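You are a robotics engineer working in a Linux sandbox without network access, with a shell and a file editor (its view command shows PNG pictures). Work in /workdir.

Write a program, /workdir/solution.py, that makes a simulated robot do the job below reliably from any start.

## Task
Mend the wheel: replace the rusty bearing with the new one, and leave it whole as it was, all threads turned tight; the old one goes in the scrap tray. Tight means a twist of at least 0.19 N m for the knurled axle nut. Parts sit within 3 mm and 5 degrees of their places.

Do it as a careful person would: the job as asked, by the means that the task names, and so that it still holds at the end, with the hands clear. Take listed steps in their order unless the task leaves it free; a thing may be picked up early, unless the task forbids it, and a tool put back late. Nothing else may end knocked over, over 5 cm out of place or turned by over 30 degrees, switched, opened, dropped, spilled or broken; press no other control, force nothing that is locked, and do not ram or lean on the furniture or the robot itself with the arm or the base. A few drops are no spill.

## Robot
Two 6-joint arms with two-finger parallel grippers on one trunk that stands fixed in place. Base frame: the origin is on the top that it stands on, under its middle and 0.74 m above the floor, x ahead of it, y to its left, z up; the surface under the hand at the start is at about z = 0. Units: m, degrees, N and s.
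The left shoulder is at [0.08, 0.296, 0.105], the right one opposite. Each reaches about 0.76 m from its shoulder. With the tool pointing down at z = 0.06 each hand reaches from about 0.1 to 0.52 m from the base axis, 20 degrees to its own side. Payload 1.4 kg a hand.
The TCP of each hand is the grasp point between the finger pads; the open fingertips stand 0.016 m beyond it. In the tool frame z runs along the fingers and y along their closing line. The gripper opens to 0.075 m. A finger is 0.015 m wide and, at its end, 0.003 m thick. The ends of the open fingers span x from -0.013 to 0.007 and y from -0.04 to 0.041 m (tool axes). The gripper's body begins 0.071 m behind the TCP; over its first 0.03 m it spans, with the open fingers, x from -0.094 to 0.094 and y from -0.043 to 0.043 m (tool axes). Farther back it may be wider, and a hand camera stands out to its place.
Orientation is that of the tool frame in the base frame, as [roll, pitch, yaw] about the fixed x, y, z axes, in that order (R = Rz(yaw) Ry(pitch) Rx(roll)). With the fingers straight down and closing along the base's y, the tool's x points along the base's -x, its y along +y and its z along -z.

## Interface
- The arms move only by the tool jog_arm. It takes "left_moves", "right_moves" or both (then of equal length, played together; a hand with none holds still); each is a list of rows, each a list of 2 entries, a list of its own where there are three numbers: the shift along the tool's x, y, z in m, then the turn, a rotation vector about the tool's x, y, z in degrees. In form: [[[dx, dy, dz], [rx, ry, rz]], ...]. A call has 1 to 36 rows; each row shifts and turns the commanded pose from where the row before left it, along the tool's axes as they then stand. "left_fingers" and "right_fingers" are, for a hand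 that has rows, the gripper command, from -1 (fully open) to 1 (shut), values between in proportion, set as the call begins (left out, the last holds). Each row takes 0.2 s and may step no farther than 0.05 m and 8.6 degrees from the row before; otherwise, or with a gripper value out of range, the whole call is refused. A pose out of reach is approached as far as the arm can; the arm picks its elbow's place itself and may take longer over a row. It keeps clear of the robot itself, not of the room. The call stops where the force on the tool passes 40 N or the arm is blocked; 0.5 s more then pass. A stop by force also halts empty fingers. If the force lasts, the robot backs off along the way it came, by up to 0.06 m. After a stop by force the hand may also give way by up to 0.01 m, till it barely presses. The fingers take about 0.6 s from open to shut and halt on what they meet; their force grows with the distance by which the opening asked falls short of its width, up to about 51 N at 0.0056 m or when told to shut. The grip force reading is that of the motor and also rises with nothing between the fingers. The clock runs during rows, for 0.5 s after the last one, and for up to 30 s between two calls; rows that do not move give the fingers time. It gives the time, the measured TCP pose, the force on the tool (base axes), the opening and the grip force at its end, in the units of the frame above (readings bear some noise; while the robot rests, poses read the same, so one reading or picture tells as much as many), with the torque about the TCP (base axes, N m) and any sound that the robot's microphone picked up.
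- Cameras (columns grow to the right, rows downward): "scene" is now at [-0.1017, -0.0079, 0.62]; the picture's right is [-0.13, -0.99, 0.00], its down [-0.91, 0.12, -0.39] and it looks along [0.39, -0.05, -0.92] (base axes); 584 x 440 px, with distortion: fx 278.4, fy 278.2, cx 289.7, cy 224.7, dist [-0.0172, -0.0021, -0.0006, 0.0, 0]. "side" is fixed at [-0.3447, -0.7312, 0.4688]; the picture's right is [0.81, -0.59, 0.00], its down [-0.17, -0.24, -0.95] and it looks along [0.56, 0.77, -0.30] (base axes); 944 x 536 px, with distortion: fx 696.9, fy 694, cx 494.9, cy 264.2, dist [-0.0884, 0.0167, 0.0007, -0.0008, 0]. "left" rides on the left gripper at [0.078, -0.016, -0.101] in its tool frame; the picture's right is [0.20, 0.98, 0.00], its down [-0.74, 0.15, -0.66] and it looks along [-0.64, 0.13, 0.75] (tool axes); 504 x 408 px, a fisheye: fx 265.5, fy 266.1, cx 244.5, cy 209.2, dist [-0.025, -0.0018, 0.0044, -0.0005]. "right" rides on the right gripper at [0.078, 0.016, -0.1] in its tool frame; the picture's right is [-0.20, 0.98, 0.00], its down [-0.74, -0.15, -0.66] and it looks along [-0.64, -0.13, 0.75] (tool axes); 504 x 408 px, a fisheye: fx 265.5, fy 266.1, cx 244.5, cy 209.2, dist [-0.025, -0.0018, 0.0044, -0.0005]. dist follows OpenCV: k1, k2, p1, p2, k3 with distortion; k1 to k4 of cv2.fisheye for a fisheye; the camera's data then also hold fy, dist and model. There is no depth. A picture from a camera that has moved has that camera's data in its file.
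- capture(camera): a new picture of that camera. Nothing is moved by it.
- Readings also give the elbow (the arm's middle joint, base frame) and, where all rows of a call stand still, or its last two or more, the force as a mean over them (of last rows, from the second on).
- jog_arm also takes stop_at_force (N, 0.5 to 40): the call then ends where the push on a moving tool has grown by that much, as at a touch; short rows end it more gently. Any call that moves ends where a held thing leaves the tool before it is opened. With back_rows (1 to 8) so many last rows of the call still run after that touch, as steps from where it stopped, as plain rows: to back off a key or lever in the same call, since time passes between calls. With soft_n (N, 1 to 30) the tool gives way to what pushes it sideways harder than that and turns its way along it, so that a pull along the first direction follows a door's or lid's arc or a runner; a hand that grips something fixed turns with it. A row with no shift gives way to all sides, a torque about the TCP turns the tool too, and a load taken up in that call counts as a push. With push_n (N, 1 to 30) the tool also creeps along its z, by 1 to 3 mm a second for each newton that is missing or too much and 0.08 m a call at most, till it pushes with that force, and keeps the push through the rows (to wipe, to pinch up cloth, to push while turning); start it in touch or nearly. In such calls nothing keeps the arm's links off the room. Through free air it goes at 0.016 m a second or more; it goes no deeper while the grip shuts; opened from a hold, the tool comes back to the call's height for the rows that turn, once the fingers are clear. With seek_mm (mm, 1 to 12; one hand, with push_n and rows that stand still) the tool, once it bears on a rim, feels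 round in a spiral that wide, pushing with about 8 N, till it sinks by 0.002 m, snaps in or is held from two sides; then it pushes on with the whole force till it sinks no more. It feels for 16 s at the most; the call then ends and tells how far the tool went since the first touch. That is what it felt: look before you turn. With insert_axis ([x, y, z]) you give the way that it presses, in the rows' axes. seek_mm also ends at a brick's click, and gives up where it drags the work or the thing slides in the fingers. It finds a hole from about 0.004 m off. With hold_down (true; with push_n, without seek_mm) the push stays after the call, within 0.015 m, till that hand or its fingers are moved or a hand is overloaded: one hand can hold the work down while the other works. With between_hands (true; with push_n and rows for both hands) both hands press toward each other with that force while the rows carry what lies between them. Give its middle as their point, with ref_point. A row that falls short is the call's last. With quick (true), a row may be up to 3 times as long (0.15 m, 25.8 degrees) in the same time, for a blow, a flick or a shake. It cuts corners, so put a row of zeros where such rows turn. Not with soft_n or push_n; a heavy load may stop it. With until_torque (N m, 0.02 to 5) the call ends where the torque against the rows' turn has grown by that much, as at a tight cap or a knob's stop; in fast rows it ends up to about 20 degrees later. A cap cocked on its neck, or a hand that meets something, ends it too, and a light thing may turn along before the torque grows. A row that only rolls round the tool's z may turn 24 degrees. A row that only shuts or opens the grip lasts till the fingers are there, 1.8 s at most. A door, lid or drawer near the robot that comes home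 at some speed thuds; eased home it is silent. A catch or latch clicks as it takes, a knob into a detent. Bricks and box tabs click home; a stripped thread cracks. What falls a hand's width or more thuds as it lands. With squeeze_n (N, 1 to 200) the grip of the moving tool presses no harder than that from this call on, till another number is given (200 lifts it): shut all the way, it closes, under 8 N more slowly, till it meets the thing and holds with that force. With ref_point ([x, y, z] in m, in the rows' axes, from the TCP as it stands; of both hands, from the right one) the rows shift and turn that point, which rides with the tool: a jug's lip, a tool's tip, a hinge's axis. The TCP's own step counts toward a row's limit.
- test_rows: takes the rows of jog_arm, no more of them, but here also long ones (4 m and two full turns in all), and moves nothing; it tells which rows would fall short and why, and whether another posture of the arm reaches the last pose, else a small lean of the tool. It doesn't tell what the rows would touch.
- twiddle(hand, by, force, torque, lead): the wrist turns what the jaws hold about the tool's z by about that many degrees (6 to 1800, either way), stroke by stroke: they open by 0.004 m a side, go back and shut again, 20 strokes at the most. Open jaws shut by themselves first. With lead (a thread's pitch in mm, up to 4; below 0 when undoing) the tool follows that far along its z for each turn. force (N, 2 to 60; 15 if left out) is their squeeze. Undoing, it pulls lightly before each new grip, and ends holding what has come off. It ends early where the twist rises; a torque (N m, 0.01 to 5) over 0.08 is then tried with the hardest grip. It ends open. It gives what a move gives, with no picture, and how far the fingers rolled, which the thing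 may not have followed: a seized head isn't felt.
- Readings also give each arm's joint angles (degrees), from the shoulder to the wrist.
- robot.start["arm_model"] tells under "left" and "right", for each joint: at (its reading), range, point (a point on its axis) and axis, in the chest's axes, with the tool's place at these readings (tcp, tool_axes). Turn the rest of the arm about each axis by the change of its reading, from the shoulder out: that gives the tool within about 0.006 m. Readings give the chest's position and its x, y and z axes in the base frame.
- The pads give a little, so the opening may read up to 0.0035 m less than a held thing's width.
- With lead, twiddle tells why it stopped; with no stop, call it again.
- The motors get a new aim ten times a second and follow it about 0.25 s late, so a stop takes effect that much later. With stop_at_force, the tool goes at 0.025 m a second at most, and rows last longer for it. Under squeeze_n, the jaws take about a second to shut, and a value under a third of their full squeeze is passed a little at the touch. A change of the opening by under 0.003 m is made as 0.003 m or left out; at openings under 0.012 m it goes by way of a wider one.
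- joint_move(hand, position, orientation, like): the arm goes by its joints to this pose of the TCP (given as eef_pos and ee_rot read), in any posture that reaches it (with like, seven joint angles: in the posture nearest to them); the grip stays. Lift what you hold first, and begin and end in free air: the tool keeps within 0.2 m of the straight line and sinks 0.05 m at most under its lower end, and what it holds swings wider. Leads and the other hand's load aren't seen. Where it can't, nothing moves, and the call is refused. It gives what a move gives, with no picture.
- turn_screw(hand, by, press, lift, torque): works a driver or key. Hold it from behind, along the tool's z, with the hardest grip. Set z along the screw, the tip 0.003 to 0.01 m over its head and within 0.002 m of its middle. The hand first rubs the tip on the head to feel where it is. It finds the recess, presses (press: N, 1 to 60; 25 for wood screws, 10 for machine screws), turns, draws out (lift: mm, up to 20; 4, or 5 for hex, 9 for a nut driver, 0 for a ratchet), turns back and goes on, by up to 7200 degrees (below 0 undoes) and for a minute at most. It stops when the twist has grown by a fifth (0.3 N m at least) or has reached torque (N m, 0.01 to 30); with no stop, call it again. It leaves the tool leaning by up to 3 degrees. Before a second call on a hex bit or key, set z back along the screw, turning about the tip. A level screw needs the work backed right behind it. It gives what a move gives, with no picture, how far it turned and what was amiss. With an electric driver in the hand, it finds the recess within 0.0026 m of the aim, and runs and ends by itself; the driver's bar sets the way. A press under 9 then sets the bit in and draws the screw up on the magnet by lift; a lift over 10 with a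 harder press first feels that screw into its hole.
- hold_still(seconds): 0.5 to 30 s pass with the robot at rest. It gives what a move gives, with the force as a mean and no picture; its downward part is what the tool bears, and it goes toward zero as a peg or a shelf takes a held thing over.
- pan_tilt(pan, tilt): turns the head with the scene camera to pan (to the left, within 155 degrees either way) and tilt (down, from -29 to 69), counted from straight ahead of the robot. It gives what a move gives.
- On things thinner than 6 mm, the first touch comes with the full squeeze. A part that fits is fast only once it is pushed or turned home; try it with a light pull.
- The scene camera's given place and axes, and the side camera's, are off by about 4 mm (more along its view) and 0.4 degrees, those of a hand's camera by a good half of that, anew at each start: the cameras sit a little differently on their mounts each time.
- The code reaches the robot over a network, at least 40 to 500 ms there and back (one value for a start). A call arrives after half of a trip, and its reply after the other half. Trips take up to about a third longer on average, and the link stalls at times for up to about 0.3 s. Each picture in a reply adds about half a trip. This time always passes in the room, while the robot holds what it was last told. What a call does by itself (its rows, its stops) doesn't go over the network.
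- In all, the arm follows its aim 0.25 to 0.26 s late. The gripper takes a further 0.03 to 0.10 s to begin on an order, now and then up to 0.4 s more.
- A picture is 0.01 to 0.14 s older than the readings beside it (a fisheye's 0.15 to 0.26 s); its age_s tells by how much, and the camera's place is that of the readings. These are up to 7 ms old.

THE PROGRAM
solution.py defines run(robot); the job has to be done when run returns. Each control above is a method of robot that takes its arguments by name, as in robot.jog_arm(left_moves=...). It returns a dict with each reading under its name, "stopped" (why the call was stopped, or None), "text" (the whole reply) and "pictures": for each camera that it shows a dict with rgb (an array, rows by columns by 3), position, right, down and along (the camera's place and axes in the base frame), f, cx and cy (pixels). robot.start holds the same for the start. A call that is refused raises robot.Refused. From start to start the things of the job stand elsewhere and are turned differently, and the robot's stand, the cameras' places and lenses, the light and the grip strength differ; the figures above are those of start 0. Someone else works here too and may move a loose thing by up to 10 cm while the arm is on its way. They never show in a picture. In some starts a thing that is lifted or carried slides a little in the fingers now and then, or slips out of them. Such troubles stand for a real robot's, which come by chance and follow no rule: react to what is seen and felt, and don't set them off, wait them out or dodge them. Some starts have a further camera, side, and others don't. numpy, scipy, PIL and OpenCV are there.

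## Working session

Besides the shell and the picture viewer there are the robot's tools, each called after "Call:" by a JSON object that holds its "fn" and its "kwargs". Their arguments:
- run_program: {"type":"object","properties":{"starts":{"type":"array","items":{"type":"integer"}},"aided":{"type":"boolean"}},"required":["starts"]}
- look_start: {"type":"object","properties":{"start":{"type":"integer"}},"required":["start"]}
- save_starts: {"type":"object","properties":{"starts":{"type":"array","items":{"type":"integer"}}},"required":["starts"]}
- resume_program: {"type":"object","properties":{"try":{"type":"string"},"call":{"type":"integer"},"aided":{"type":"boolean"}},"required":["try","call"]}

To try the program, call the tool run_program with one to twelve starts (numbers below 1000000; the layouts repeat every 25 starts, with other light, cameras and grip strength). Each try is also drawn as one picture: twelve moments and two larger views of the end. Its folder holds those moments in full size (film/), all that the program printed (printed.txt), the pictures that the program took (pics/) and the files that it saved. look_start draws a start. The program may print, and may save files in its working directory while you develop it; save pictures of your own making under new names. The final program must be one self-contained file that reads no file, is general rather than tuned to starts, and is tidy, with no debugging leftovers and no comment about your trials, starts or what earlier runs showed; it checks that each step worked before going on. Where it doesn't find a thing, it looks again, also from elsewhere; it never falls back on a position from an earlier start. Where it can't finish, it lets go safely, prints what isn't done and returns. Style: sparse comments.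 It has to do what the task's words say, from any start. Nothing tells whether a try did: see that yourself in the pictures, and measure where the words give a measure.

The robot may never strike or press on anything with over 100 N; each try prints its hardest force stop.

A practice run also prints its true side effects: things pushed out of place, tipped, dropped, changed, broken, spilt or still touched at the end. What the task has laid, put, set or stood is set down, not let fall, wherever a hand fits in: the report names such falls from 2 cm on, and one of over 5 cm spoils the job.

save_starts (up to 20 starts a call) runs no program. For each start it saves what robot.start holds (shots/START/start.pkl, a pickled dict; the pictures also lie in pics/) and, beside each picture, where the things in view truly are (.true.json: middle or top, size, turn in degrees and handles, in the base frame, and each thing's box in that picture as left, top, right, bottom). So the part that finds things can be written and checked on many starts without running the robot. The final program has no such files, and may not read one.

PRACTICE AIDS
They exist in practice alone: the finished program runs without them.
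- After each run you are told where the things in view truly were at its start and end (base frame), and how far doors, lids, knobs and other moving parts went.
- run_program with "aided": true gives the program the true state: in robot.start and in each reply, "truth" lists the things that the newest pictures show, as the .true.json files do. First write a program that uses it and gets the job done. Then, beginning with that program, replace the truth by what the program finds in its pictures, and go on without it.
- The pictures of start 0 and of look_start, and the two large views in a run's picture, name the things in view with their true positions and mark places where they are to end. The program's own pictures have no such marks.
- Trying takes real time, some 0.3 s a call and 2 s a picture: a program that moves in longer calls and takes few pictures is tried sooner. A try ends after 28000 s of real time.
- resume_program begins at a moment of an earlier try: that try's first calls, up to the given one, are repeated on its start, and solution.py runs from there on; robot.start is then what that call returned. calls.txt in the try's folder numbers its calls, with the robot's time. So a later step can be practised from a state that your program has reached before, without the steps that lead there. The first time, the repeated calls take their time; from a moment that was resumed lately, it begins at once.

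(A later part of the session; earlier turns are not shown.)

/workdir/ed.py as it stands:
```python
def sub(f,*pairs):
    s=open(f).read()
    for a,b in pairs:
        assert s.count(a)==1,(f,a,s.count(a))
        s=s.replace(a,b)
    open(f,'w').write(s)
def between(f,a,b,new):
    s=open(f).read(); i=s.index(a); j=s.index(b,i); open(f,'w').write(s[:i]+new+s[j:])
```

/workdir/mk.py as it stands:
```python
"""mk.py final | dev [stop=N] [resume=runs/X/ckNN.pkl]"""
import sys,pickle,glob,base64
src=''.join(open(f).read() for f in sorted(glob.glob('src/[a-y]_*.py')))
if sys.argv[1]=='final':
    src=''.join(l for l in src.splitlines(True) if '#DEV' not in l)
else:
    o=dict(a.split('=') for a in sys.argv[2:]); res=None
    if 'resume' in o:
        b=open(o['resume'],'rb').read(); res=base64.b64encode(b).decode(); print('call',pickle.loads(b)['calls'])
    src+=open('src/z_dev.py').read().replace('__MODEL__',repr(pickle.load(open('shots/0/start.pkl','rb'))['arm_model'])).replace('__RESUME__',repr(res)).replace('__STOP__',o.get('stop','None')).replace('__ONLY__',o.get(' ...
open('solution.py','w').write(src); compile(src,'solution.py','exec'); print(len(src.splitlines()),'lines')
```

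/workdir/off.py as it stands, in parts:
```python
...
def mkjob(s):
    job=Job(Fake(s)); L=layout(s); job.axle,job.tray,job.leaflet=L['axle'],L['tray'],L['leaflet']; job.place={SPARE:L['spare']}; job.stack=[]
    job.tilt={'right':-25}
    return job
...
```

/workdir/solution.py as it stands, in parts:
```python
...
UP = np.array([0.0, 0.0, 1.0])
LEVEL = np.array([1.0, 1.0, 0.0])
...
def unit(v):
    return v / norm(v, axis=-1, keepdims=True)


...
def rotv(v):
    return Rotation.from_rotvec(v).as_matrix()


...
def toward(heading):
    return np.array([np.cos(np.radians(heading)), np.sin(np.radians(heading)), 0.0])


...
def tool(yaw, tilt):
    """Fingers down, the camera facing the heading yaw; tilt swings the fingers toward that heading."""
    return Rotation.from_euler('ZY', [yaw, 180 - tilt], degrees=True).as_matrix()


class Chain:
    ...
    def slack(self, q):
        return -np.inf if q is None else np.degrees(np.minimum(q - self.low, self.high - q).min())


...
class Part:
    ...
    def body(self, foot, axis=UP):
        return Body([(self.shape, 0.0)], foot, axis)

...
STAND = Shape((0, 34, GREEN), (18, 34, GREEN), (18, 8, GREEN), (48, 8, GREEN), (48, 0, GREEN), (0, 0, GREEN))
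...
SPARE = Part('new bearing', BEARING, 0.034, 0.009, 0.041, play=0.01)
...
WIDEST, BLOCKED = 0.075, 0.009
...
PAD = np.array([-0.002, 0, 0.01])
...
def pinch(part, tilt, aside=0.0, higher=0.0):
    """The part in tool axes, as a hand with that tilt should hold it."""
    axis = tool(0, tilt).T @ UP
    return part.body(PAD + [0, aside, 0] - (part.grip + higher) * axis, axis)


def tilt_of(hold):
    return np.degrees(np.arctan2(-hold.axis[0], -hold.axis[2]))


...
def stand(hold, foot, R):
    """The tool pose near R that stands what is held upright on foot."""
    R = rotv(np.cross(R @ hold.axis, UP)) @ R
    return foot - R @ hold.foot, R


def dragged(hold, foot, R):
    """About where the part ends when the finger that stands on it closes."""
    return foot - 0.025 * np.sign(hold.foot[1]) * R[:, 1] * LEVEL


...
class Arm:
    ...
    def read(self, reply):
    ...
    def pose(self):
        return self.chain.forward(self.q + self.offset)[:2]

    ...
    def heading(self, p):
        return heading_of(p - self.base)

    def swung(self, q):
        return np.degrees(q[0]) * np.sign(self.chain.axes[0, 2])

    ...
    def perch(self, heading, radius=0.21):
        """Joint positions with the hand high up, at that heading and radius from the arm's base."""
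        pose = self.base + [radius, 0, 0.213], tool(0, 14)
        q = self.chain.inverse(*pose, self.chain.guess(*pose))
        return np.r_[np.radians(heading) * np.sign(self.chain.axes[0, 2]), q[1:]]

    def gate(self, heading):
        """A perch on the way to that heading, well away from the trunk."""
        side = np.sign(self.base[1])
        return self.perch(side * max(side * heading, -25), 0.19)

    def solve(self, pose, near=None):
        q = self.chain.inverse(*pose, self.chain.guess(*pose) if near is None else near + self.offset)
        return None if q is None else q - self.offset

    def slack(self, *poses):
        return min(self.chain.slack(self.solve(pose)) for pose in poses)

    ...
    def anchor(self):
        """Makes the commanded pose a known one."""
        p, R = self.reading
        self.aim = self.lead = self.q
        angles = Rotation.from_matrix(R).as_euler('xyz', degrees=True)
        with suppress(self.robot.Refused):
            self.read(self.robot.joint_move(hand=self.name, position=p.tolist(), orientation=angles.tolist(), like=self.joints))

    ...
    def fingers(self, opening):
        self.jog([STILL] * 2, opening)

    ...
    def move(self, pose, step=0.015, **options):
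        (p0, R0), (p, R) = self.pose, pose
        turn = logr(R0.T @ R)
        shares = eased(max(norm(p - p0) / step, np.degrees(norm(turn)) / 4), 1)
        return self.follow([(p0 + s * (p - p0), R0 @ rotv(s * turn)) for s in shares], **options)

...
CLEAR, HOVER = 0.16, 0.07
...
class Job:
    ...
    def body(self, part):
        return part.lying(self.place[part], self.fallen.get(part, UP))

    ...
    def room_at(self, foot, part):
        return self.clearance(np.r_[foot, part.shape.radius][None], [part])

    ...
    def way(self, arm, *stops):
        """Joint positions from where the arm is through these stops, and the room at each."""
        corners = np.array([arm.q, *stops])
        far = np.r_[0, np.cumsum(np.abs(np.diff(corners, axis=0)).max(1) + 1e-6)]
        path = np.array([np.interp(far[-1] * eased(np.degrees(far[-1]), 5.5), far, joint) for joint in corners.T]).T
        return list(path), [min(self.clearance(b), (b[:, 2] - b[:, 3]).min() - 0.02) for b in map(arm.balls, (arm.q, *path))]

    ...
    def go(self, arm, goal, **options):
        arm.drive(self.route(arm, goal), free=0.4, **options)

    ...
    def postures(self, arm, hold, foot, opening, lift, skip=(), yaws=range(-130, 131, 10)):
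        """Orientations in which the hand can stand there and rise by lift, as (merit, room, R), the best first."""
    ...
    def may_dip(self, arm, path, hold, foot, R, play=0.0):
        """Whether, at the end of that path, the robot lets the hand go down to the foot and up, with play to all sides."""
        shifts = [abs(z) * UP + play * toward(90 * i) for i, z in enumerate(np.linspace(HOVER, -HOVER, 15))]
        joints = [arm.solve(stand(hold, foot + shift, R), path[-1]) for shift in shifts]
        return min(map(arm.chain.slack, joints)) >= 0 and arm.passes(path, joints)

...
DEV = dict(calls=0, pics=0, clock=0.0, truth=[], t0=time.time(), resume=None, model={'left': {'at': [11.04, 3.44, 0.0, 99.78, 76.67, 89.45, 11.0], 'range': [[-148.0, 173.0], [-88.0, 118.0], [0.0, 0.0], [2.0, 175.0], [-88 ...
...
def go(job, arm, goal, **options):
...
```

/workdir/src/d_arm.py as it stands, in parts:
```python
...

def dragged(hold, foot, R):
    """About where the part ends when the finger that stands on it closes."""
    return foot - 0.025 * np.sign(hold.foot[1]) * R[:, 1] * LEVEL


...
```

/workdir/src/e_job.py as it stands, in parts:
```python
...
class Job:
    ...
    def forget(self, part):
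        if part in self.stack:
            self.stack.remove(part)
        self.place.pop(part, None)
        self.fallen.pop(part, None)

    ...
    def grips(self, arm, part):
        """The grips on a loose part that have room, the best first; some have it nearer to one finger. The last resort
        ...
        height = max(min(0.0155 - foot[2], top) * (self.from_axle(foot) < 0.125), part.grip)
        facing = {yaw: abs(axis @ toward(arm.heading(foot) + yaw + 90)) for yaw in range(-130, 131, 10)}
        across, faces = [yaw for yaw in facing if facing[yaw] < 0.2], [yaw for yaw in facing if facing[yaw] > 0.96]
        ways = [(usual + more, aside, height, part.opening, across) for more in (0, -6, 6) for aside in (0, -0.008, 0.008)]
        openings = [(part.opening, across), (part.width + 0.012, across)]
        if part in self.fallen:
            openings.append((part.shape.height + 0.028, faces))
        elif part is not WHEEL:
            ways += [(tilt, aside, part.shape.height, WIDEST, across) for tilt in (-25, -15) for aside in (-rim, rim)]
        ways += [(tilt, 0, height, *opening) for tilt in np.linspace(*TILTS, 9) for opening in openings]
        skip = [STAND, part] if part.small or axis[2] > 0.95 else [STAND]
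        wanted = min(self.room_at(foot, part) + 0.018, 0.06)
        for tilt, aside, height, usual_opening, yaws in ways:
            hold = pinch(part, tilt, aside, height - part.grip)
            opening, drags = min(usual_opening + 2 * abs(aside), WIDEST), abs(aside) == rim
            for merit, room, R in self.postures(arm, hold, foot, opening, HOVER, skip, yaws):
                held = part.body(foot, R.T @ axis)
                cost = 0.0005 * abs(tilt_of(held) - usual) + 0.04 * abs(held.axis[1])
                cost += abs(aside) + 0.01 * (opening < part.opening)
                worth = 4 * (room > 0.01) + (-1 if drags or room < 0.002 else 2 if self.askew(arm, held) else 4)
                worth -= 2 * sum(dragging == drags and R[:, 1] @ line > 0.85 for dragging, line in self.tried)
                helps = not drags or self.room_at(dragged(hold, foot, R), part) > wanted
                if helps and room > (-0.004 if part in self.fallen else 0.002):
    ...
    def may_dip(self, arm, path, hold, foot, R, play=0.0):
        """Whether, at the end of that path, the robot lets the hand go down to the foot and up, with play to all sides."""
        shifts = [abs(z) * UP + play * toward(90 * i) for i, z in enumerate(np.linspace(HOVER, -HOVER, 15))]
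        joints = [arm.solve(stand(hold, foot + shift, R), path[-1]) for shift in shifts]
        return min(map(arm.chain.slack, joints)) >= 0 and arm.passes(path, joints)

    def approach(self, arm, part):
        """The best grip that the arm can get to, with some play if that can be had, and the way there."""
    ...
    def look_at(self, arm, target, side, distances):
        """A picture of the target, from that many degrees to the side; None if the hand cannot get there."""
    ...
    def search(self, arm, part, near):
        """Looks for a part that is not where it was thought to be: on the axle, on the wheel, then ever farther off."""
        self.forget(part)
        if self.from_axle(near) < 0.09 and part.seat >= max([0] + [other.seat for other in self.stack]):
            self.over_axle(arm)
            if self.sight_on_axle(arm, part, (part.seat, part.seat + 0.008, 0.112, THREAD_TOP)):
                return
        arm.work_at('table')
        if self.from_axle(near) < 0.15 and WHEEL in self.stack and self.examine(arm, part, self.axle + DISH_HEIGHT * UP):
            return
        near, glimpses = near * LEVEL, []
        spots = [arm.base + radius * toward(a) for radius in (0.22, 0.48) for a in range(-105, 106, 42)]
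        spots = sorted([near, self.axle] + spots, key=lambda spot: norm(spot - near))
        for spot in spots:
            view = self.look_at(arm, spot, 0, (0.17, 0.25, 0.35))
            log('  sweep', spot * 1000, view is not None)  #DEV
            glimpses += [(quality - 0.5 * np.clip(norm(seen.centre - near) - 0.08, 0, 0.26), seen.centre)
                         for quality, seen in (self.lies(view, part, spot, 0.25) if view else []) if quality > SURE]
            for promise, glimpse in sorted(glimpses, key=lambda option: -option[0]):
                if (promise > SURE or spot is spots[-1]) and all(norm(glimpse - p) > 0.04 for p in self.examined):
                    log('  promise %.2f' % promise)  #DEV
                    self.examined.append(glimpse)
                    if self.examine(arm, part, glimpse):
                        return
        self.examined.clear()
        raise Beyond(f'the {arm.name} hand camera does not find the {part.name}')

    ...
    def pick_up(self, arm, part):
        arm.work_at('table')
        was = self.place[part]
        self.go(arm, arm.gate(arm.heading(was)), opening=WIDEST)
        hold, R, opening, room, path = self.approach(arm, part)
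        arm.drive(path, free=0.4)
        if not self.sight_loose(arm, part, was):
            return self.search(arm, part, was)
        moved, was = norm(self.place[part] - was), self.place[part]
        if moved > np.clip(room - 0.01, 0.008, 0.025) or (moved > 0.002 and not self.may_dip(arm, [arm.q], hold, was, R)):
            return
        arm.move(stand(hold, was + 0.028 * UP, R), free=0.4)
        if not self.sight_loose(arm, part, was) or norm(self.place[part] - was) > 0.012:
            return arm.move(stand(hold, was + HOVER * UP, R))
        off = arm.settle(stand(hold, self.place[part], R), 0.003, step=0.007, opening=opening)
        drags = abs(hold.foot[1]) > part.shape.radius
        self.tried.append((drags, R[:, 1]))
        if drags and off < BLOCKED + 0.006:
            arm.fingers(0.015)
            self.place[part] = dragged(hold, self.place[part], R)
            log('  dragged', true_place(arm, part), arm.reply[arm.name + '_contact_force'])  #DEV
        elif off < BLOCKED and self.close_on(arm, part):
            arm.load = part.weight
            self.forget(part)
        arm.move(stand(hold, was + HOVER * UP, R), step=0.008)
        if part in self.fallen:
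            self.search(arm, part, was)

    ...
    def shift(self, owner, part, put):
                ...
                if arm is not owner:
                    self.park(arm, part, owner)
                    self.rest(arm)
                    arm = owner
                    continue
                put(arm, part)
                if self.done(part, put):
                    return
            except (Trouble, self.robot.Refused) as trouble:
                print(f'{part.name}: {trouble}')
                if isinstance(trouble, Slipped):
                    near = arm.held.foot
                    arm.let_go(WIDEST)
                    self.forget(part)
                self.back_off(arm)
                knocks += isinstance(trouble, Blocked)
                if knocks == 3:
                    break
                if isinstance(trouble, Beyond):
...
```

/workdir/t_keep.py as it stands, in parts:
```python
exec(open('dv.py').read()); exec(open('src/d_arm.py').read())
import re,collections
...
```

```bash
cd /workdir; cat > exp_418.py <<'E'

DRIVES=[]; DEV={'clock':0}
def log(*a): pass
def note(*a): pass
def run(robot):
    job=Job(robot); out=[]
    for arm in (job.left,job.right):
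        arm.anchor(); p,R=arm.pose
        arm.move((p + 0.04 * unit(arm.base - p * LEVEL) + 0.02 * UP, R), opening=WIDEST)
        job.go(arm,arm.perch(0))
    foot=np.array([0.0139,-0.2163,0]); part=SPARE
    arm=job.right; arm.offset=np.radians([2.8,0,0,-2.2,0.7,-0.9]); job.go(arm,arm.gate(100))
    job.go(arm,arm.perch(125,0.17))
    rim = WIDEST / 2 + part.shape.radius - 0.0035
    inward=unit(arm.base-foot)
    def held(tilt,aside,height,lean):
        axis=rotv([np.radians(lean),0,0]) @ tool(0,tilt).T @ UP
        if axis[1]*aside<0: axis=axis*[1,-1,1]
        return part.body(PAD+[0,aside,0]-height*axis,axis)
    def ok(hold,yaw,d):
        f=foot+d*inward
        R=stand(hold,f,tool(arm.heading(foot)+yaw,tilt_of(hold)))[1]
        goal=arm.solve(stand(hold,f+HOVER*UP,R))
        if arm.chain.slack(goal)<1: return None
        path=[arm.q+(goal-arm.q)*s for s in np.linspace(0,1,7)[1:]]+[goal]
        return job.may_dip(arm,path,hold,f,R)
    def limit(hold,yaw):
        lo,hi=-0.016,0.032
        for _ in range(4):
            m=(lo+hi)/2; r=ok(hold,yaw,m)
            if r is None: return '    j'
            lo,hi=(m,hi) if r else (lo,m)
        return '%5.0f'%(lo*1000)
    yaws=(50,70,90,110,-100,-120)
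    out.append(' '*34+''.join('%5d'%y for y in yaws))
    for opening,aside,height,lean,tilts in ((WIDEST,rim,0.016,0,(-25,-15)),(WIDEST,rim,0.02,6,(-25,-15,-5)),(WIDEST,rim,0.022,10,(-15,)),(0.0,0.0175,0.028,30,(-25,-10)),(0.0,0.0175,0.034,45,(-10,))):
        if opening!=WIDEST: arm.fingers(opening)
        for tilt in tilts:
            out.append('open %2.0f lean %2d tilt %3d height %2.0f'%(opening*1000,lean,tilt,height*1000)+''.join(limit(held(tilt,aside*np.sign(y),height,lean),y) for y in yaws))
    open('log.txt','w').write('\n'.join(out)+'\n')
E
cat src/[a-y]_*.py exp_418.py > solution.py; python3 -c "compile(open('solution.py').read(),'s','exec')"
```

```text
(no output)
```

Call:
{"fn": "run_program", "kwargs": {"starts": [418]}}

```text
start 418: the program ran to its end; ended at 31 s after 158 calls; force stops 0; side effects: none; picture: runs/084_start418/film.png
truly, at the start (base frame, m): bearing middle [0.004, -0.213, 0.008], turned 171.0 degrees; sack truck wheel middle [0.165, 0.0, 0.071], turned -90.0 degrees; bearing middle [0.165, 0.0, 0.1], turned -90.0 degrees; spacer collar middle [0.165, 0.0, 0.113], turned -90.0 degrees; knurled axle nut middle [0.165, 0.0, 0.127], turned -90.0 degrees; hub cap middle [0.165, 0.0, 0.144], turned -90.0 degrees; scrap tray inside top [0.26, -0.27, 0.004], turned -90.0 degrees; scrap tray middle [0.26, -0.27, 0.018], turned -90.0 degrees; leaflet middle [0.366, 0.089, 0.133], turned -91.0 degrees; bolt keep middle [0.315, 0.7, 0.012], turned -86.0 degrees; deadbolt middle [0.665, -0.06, 0.01], turned -11.0 degrees; door key middle [0.429, 0.785, 0.042], turned -90.0 degrees; way bar (green end pushed in: it drives in; red: o middle [0.514, 0.763, 0.108], slid to 0.005 (shut -0.005, open 0.005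)
truly, at the end (base frame, m): bearing middle [0.004, -0.213, 0.008], turned 171.0 degrees; sack truck wheel middle [0.165, 0.0, 0.071], turned -90.0 degrees; bearing middle [0.165, 0.0, 0.1], turned -90.0 degrees; spacer collar middle [0.165, 0.0, 0.113], turned -90.0 degrees; knurled axle nut middle [0.165, 0.0, 0.127], turned -90.0 degrees; hub cap middle [0.165, 0.0, 0.144], turned -90.0 degrees; scrap tray inside top [0.26, -0.27, 0.004], turned -90.0 degrees; leaflet middle [0.366, 0.089, 0.133], turned -91.0 degrees; scrap tray middle [0.26, -0.27, 0.018], turned -90.0 degrees
truly, parts that move: way bar (green end pushed in: it drives in; red: o slides from -5 (shut) to 5 (open) mm: 5 at the start, 5 to 5 on the way, 5 at the end
```

```bash
cd /workdir; cp old/final_079.py solution.py; cat runs/084_start418/log.txt
```

```text
                                     50   70   90  110 -100 -120
open 75 lean  0 tilt -25 height 16  -16  -10   -4    2  -16  -16
open 75 lean  0 tilt -15 height 16  -16  -10   -7   -4  -16  -16
open 75 lean  6 tilt -25 height 20  -16  -10   -4    2  -16  -16
open 75 lean  6 tilt -15 height 20  -16  -10   -7   -1  -16  -16
open 75 lean  6 tilt  -5 height 20  -16  -13   -7   -1  -16  -16
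open 75 lean 10 tilt -15 height 22  -16  -10   -4   -1  -16  -16
open  0 lean 30 tilt -25 height 28    j    j    j    j    j    j
open  0 lean 30 tilt -10 height 28    j    j    j    j    j    j
open  0 lean 45 tilt -10 height 34    j    j    j    j    j    j
```

```bash
cd /workdir; python3 - <<'E'
s=open('exp_418.py').read()
s=s.replace("yaws=(50,70,90,110,-100,-120)","yaws=(100,120,130,-30,-50,-70,-90,-110,-130)")
a=s.index("    for opening,aside,height,lean,tilts in"); b=s.index("        if opening!=WIDEST")
s=s[:a]+"    for opening,aside,height,lean,tilts in ((WIDEST,rim,0.016,0,(-35,-25,-5,5,15,25,35)),):\n"+s[b:]
open('exp_418b.py','w').write(s)
E
cat src/[a-y]_*.py exp_418b.py > solution.py; python3 -c "compile(open('solution.py').read(),'s','exec')"
```

```text
(no output)
```

Call:
{"fn": "run_program", "kwargs": {"starts": [418]}}

```text
start 418: the program ran to its end; ended at 31 s after 197 calls; force stops 0; side effects: none; picture: runs/085_start418/film.png
truly, at the start (base frame, m): bearing middle [0.004, -0.213, 0.008], turned 171.0 degrees; sack truck wheel middle [0.165, 0.0, 0.071], turned -90.0 degrees; bearing middle [0.165, 0.0, 0.1], turned -90.0 degrees; spacer collar middle [0.165, 0.0, 0.113], turned -90.0 degrees; knurled axle nut middle [0.165, 0.0, 0.127], turned -90.0 degrees; hub cap middle [0.165, 0.0, 0.144], turned -90.0 degrees; scrap tray inside top [0.26, -0.27, 0.004], turned -90.0 degrees; scrap tray middle [0.26, -0.27, 0.018], turned -90.0 degrees; leaflet middle [0.366, 0.089, 0.133], turned -91.0 degrees; bolt keep middle [0.315, 0.7, 0.012], turned -86.0 degrees; deadbolt middle [0.665, -0.06, 0.01], turned -11.0 degrees; door key middle [0.429, 0.785, 0.042], turned -90.0 degrees; way bar (green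 end pushed in: it drives in; red: o middle [0.514, 0.763, 0.108], slid to 0.005 (shut -0.005, open 0.005)
truly, at the end (base frame, m): bearing middle [0.004, -0.213, 0.008], turned 171.0 degrees; sack truck wheel middle [0.165, 0.0, 0.071], turned -90.0 degrees; bearing middle [0.165, 0.0, 0.1], turned -90.0 degrees; spacer collar middle [0.165, 0.0, 0.113], turned -90.0 degrees; knurled axle nut middle [0.165, 0.0, 0.127], turned -90.0 degrees; hub cap middle [0.165, 0.0, 0.144], turned -90.0 degrees; scrap tray inside top [0.26, -0.27, 0.004], turned -90.0 degrees; leaflet middle [0.366, 0.089, 0.133], turned -91.0 degrees; scrap tray middle [0.26, -0.27, 0.018], turned -90.0 degrees
truly, parts that move: way bar (green end pushed in: it drives in; red: o slides from -5 (shut) to 5 (open) mm: 5 at the start, 5 to 5 on the way, 5 at the end
```

```bash
cd /workdir; cp old/final_079.py solution.py; cat runs/085_start418/log.txt; cat > t_418b.py <<'E'
exec(open('off.py').read().split("if __name__")[0])
job=mkjob(18); part=SPARE; arm=job.right; foot=job.place[SPARE]=np.array([0.0139,-0.2163,0]); arm.offset=np.radians([2.8,0,0,-2.2,0.7,-0.9])
arm.q=arm.gate(100); arm.gap=0.075
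rim=WIDEST / 2 + part.shape.radius - 0.0035
yaws=(100,120,130,-30,-50,-70,-90,-110,-130)
wanted = min(job.room_at(foot, part) + 0.018, 0.06)
for what in ('room','gain','passing'):
    print(what.ljust(34)+''.join('%5d'%y for y in yaws))
    for tilt in (-35,-25,-5,5,15,25,35):
        line=('tilt %d'%tilt).ljust(34)
        for y in yaws:
            hold=pinch(part,tilt,rim*np.sign(y),part.shape.height-part.grip)
            P=job.postures(arm,hold,foot,WIDEST,HOVER,[STAND,part],[y])
            if not P: line+='    -'; continue
            R=P[0][2]; goal=arm.solve(stand(hold, foot + HOVER * UP, R))
            v={'room':lambda:P[0][1],'gain':lambda:job.room_at(dragged(hold,foot,R),part)-wanted,'passing':lambda:max(min(job.way(arm,goal)[1]),min(job.way(arm, arm.perch(arm.swung(goal), 0.17), goal)[1]))}[what]()
            line+='%5.0f'%(v*1000)
        print(line)
E
python3 t_418b.py
```

```text
                                    100  120  130  -30  -50  -70  -90 -110 -130
open 75 lean  0 tilt -35 height 16    2    j    j    j  -16  -16  -16  -16  -16
open 75 lean  0 tilt -25 height 16   -1    j    j  -16  -16  -16  -16  -16  -16
open 75 lean  0 tilt  -5 height 16   -7   -7  -16   -1   -1   -7  -16  -16  -16
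open 75 lean  0 tilt   5 height 16  -10   -7  -16   -4   -4   -7  -16  -16  -16
open 75 lean  0 tilt  15 height 16  -13   -7    j  -10   -4   -7  -13  -16    j
open 75 lean  0 tilt  25 height 16  -13    j    j  -16  -10   -4  -10    j    j
open 75 lean  0 tilt  35 height 16    j    j    j  -16  -13   -1    j    j    j
room                                100  120  130  -30  -50  -70  -90 -110 -130
tilt -35                             35    -    -    -  -53  -11   -1   20   16
tilt -25                             34    -    -   -3  -36    2   23   20   16
tilt -5                              36   25   13   20   16    7   26   36   13
tilt 5                               39   23   13   19   27   31   26   33   13
tilt 15                              38   22    -   14   20   29   39   30    -
tilt 25                              21    -    -    4   15   29   40    -    -
tilt 35                               -    -    -   -3   13   30    -    -    -
gain                                100  120  130  -30  -50  -70  -90 -110 -130
tilt -35                              7    -    -    -    2    6    7    6    2
tilt -25                              7    -    -   -3    2    6    7    6    2
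tilt -5                               7    4    2   -3    2    6    7    6    2
tilt 5                                7    4    2   -3    2    6    7    6    2
tilt 15                               7    4    -   -3    2    6    7    6    -
tilt 25                               7    -    -   -3    2    6    7    -    -
tilt 35                               -    -    -   -3    2    6    -    -    -
passing                             100  120  130  -30  -50  -70  -90 -110 -130
tilt -35                             25    -    -    -  -35   31   10   29   16
tilt -25                             26    -    -  -17  -30   23   37   30   16
tilt -5                              27   25   13   30   10   16   35   36   13
tilt 5                               29   23   13   26   28   27   33   33   13
tilt 15                              31   23    -   14   20   29   31   30    -
tilt 25                              27    -    -    4   15   29   29    -    -
tilt 35                               -    -    -   -3   13   26    -    -    -
```

```bash
cd /workdir; python3 - <<'E'
from ed import *
sub('src/e_job.py',
('''        """Whether, at the end of that path, the robot lets the hand go down to the foot and up, with play to all sides."""
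        shifts = [abs(z) * UP + play * toward(90 * i) for i, z in enumerate(np.linspace(HOVER, -HOVER, 15))]
''','''        """Whether, at the end of that path, the robot lets the hand go down to the foot and up, with play to all sides.
        After dragging, the hand rises with its fingers drawn in, which needs less room."""
        heights = np.linspace(HOVER, 0, 8) if is_drag(hold) else np.abs(np.linspace(HOVER, -HOVER, 15))
        shifts = [z * UP + play * toward(90 * i) for i, z in enumerate(heights)]
'''),
("opening, drags = min(usual_opening + 2 * abs(aside), WIDEST), abs(aside) == rim","opening, drags = min(usual_opening + 2 * abs(aside), WIDEST), is_drag(hold)"),
("""        drags = abs(hold.foot[1]) > part.shape.radius
        self.tried.append((drags, R[:, 1]))
        if drags and off""","""        self.tried.append((is_drag(hold), R[:, 1]))
        if is_drag(hold) and off"""))
sub('src/d_arm.py',
('''def dragged(hold, foot, R):''','''def is_drag(hold):
    return abs(hold.foot[1]) > WIDEST / 2


def dragged(hold, foot, R):'''))
s=open('exp_418.py').read()
s=s.replace("yaws=(50,70,90,110,-100,-120)","yaws=(70,80,90,100,110)")
s=s.replace("axis=rotv([np.radians(lean),0,0]) @ tool(0,tilt).T @ UP","axis=tool(0,tilt).T @ UP")
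s=s.replace("PAD+[0,aside,0]-height*axis","PAD+[0,aside,0]-height*axis+lean/1000*tool(0,tilt).T@[1,0,0]")
a=s.index("    for opening,aside,height,lean,tilts in"); b=s.index("        if opening!=WIDEST")
s=s[:a]+"    for opening,aside,height,lean,tilts in ((WIDEST,rim,0.016,0,(-31,-25,-15)),(WIDEST,rim,0.016,-8,(-25,)),(WIDEST,rim,0.016,8,(-25,)),(WIDEST,rim+0.002,0.016,0,(-25,))):\n"+s[b:]
open('exp_418c.py','w').write(s)
E
cat src/[a-y]_*.py exp_418c.py > solution.py; python3 -c "compile(open('solution.py').read(),'s','exec')"
```

```text
(no output)
```

Call:
{"fn": "run_program", "kwargs": {"starts": [418]}}

```text
start 418: the program ran to its end; ended at 26 s after 129 calls; force stops 0; side effects: none; picture: runs/086_start418/film.png
truly, at the start (base frame, m): bearing middle [0.004, -0.213, 0.008], turned 171.0 degrees; sack truck wheel middle [0.165, 0.0, 0.071], turned -90.0 degrees; bearing middle [0.165, 0.0, 0.1], turned -90.0 degrees; spacer collar middle [0.165, 0.0, 0.113], turned -90.0 degrees; knurled axle nut middle [0.165, 0.0, 0.127], turned -90.0 degrees; hub cap middle [0.165, 0.0, 0.144], turned -90.0 degrees; scrap tray inside top [0.26, -0.27, 0.004], turned -90.0 degrees; scrap tray middle [0.26, -0.27, 0.018], turned -90.0 degrees; leaflet middle [0.366, 0.089, 0.133], turned -91.0 degrees; bolt keep middle [0.315, 0.7, 0.012], turned -86.0 degrees; deadbolt middle [0.665, -0.06, 0.01], turned -11.0 degrees; door key middle [0.429, 0.785, 0.042], turned -90.0 degrees; way bar (green end pushed in: it drives in; red: o middle [0.514, 0.763, 0.108], slid to 0.005 (shut -0.005, open 0.005)
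truly, at the end (base frame, m): bearing middle [0.004, -0.213, 0.008], turned 171.0 degrees; sack truck wheel middle [0.165, 0.0, 0.071], turned -90.0 degrees; bearing middle [0.165, 0.0, 0.1], turned -90.0 degrees; spacer collar middle [0.165, 0.0, 0.113], turned -90.0 degrees; knurled axle nut middle [0.165, 0.0, 0.127], turned -90.0 degrees; hub cap middle [0.165, 0.0, 0.144], turned -90.0 degrees; scrap tray inside top [0.26, -0.27, 0.004], turned -90.0 degrees; leaflet middle [0.366, 0.089, 0.133], turned -91.0 degrees; scrap tray middle [0.26, -0.27, 0.018], turned -90.0 degrees; bolt keep middle [0.315, 0.7, 0.012], turned -86.0 degrees
truly, parts that move: way bar (green end pushed in: it drives in; red: o slides from -5 (shut) to 5 (open) mm: 5 at the start, 5 to 5 on the way, 5 at the end
```

```bash
cd /workdir; cp old/final_079.py solution.py; cat runs/086_start418/log.txt
```

```text
                                     70   80   90  100  110
open 75 lean  0 tilt -31 height 16   -7   -4   -1    2    5
open 75 lean  0 tilt -25 height 16   -7   -4   -1    2    2
open 75 lean  0 tilt -15 height 16   -7   -4   -1   -1   -4
open 75 lean -8 tilt -25 height 16   -1    2    2    5    j
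open 75 lean  8 tilt -25 height 16  -13   -7   -4   -4   -4
open 75 lean  0 tilt -25 height 16   -7   -4    2    5    5
```

```bash
cd /workdir; python3 - <<'E'
from ed import *
sub('src/e_job.py',
("""            ways += [(tilt, aside, part.shape.height, WIDEST, across) for tilt in (-25, -15) for aside in (-rim, rim)]
""","""            ways += [(tilt, side * aside, part.shape.height, WIDEST, across)
                     for tilt, aside in ((-25, rim), (-15, rim), (-28, rim + 0.002)) for side in (-1, 1)]
"""),
("""            view = self.look_at(arm, spot, 0, (0.17, 0.25, 0.35))
""","""            sides = (0, 70, -70) if spot is near else (0,)
            view = next(filter(None, (self.look_at(arm, spot, side, (0.17, 0.25, 0.35)) for side in sides)), None)
"""),
("""        except (Trouble, self.robot.Refused) as trouble:
            print(trouble)
            return False""","""        except Exception as trouble:
            print(trouble)
            return False"""))
E
cat > t_418c.py <<'E'
exec(open('off.py').read().split("if __name__")[0])
import time
for lay,off in ((18,[2.8,0,0,-2.2,0.7,-0.9]),(18,[0,0.5,0.5,1,0,0]),(3,[0,0.5,0.5,1,0,0]),(13,[0,0.5,0.5,1,0,0])):
  job=mkjob(lay); foot=job.place[SPARE]
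  arm=job.right; arm.offset=np.radians(off); arm.q=arm.gate(100); arm.gap=0.075
  t=time.time(); G=job.grips(arm,SPARE)
  print(lay,foot*1000,len(G),'grips %.1fs'%(time.time()-t),[(w,round(tilt_of(h)),round(h.foot[1]*1000)) for w,h,*_ in G if is_drag(h)][:12])
  print('  approach',round(tilt_of(job.approach(arm,SPARE)[0])), job.may_dip(arm,[arm.q],G[-1][1],foot,G[-1][2]))
  job.forget(SPARE)
  for arm in (job.right,job.left):
    arm.offset=np.radians(off); arm.q=arm.perch(0); arm.gap=0.075
    def drive(path,arm=arm,**k): arm.q=path[-1]
    arm.drive=drive; arm.look=lambda arm=arm:(np.degrees(arm.q).round().tolist(),(arm.pose[0]*1000).round().tolist())
    print('  ',arm.name,[job.look_at(arm,foot,s,(0.17,0.25,0.35)) for s in (0,70,-70)])
    spots = [arm.base + radius * toward(a) for radius in (0.22, 0.48) for a in range(-105, 106, 42)]
    print('  ',''.join('+' if job.look_at(arm,s,0,(0.17,0.25,0.35)) else '-' for s in spots))
E
python3 t_418c.py; python3 mk.py final; diff old/final_079.py solution.py; awk 'length>130' solution.py; python3 -m pyflakes solution.py 2>&1 | head
```

```text
18 [   4. -213.    0.] 152 grips 2.0s [(np.int64(3), -25, 55), (np.int64(3), -25, 55), (np.int64(3), -25, -55), (np.int64(3), -25, 55), (np.int64(3), -25, 55), (np.int64(3), -25, -55), (np.int64(3), -25, 55), (np.int64(3), -25, 55), (np.int64(3), -25, 55), (np.int64(3), -28, 57), (np.int64(3), -28, 57), (np.int64(3), -28, 57)]
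  approach -31 True
   right [None, None, None]
   ---++----++-
   left [([93.0, 36.0, 46.0, 70.0, 89.0, 1.0], [7.0, -189.0, 182.0]), None, None]
   ++++++++++++
18 [   4. -213.    0.] 174 grips 2.0s [(np.int64(3), -25, 55), (np.int64(3), -25, 55), (np.int64(3), -25, 55), (np.int64(3), -25, 55), (np.int64(3), -25, 55), (np.int64(3), -25, -55), (np.int64(3), -25, -55), (np.int64(3), -25, 55), (np.int64(3), -28, 57), (np.int64(3), -28, 57), (np.int64(3), -25, 55), (np.int64(3), -28, 57)]
  approach -35 True
   right [None, None, None]
   --+++----++-
   left [([96.0, -12.0, 83.0, 62.0, 90.0, 0.0], [26.0, -16.0, 297.0]), None, None]
   ++++++++++++
3 [ 121. -193.    0.] 349 grips 2.1s [(np.int64(3), -25, -55), (np.int64(3), -25, 55), (np.int64(3), -15, -55), (np.int64(3), -28, 57), (np.int64(3), -15, -55), (np.int64(3), -15, -55), (np.int64(3), -28, -57), (np.int64(3), -15, -55), (np.int64(3), -15, 55), (np.int64(3), -15, 55), (np.int64(3), -15, -55), (np.int64(3), -15, 55)]
  approach -19 True
   right [([60.0, -22.0, 108.0, 82.0, 90.0, 0.0], [141.0, -159.0, 180.0]), None, None]
   --+++----++-
   left [([83.0, 12.0, 87.0, 49.0, 90.0, -0.0], [111.0, -109.0, 147.0]), None, None]
   ++++++++++++
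13 [  28. -146.    0.] 349 grips 1.9s [(np.int64(3), -25, -55), (np.int64(3), -25, -55), (np.int64(3), -28, -57), (np.int64(3), -28, -57), (np.int64(3), -25, -55), (np.int64(3), -25, -55), (np.int64(3), -28, -57), (np.int64(3), -25, -55), (np.int64(3), -28, -57), (np.int64(3), -28, -57), (np.int64(3), -15, -55), (np.int64(-1), -15, -55)]
  approach -25 True
   right [([102.0, -30.0, 115.0, 83.0, 90.0, 0.0], [34.0, -175.0, 167.0]), None, ([86.0, -20.0, 106.0, 85.0, 98.0, 54.0], [62.0, -125.0, 180.0])]
   --+++---+++-
   left [([94.0, 16.0, 75.0, 58.0, 90.0, 0.0], [30.0, -122.0, 182.0]), None, None]
   ++++++++++++
1700 lines
538a539,542
> def is_drag(hold):
>     return abs(hold.foot[1]) > WIDEST / 2
> 
> 
576c580,582
<         self.q = self.chain.inverse(*self.reading, np.radians(self.joints)[self.chain.used])
---
>         angles = np.radians(self.joints)[self.chain.used]
>         fitted = self.chain.inverse(*self.reading, angles)
>         self.q = angles if fitted is None else fitted
593a600,603
>     def folded_back(self, q):
>         """Whether the wrist is over or behind the arm's base, where the arm may swing about to keep the pose."""
>         return (self.chain.links(q)[2][5] - self.base) @ toward(self.swung(q)) < 0.08
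> 
950c960,961
<             ways += [(tilt, aside, part.shape.height, WIDEST, across) for tilt in (-25, -15) for aside in (-rim, rim)]
---
>             ways += [(tilt, side * aside, part.shape.height, WIDEST, across)
>                      for tilt, aside in ((-25, rim), (-15, rim), (-28, rim + 0.002)) for side in (-1, 1)]
956c967
<             opening, drags = min(usual_opening + 2 * abs(aside), WIDEST), abs(aside) == rim
---
>             opening, drags = min(usual_opening + 2 * abs(aside), WIDEST), is_drag(hold)
969,970c980,983
<         """Whether, at the end of that path, the robot lets the hand go down to the foot and up, with play to all sides."""
<         shifts = [abs(z) * UP + play * toward(90 * i) for i, z in enumerate(np.linspace(HOVER, -HOVER, 15))]
---
>         """Whether, at the end of that path, the robot lets the hand go down to the foot and up, with play to all sides.
>         After dragging, the hand rises with its fingers drawn in, which needs less room."""
>         heights = np.linspace(HOVER, 0, 8) if is_drag(hold) else np.abs(np.linspace(HOVER, -HOVER, 15))
>         shifts = [z * UP + play * toward(90 * i) for i, z in enumerate(heights)]
1125c1138,1140
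<             if arm.chain.slack(q) > 2 and self.over_table(arm, q) and self.clearance(arm.balls(q)) > 0.025:
---
>             if arm.chain.slack(q) <= 2 or arm.folded_back(q):
>                 continue
>             if self.over_table(arm, q) and self.clearance(arm.balls(q)) > 0.025:
1203c1218,1219
<             view = self.look_at(arm, spot, 0, (0.17, 0.25, 0.35))
---
>             sides = (0, 70, -70) if spot is near else (0,)
>             view = next(filter(None, (self.look_at(arm, spot, side, (0.17, 0.25, 0.35)) for side in sides)), None)
1308,1310c1324,1325
<         drags = abs(hold.foot[1]) > part.shape.radius
<         self.tried.append((drags, R[:, 1]))
<         if drags and off < BLOCKED + 0.006:
---
>         self.tried.append((is_drag(hold), R[:, 1]))
>         if is_drag(hold) and off < BLOCKED + 0.006:
1646c1661
<         except (Trouble, self.robot.Refused) as trouble:
---
>         except Exception as trouble:
python3.13: No module named pyflakes
```

```bash
cd /workdir; python3 - <<'E'
from ed import *
sub('src/e_job.py',
("""            sides = (0, 70, -70) if spot is near else (0,)
            view = next(filter(None, (self.look_at(arm, spot, side, (0.17, 0.25, 0.35)) for side in sides)), None)
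""","""            view = self.look_at(arm, spot, 0, (0.17, 0.25, 0.35))
"""))
E
python3 mk.py final; cp solution.py old/final_087.py; rm -rf old/src_087; cp -r src old/src_087; grep -n "DEV\|log(" solution.py; awk 'length>130' solution.py; ls runs | sed 's/.*start//' | sort -n | uniq | awk '$1>=300' | tr '\n' ' '
```

```text
1699 lines
271:    return np.log((rgb[..., ::2] + 6) / (rgb[..., 1:2] + 6))
285:    brown = 1.3 * u + 0.3 * v - 0.15 * np.log((top + 6) / 60)
439:    step, shading = (sum(x[:, k - s] - x[:, k + s] for s in (2, 3, 4)) for x in (side, np.log(colour.max(-1) + 10)))
772:        glow = np.mean([np.log(np.maximum(v.rgb[..., 0] - 0.5 * v.rgb[..., 2], 0) + 15) for v in views], axis=0)
368 418 468 
```

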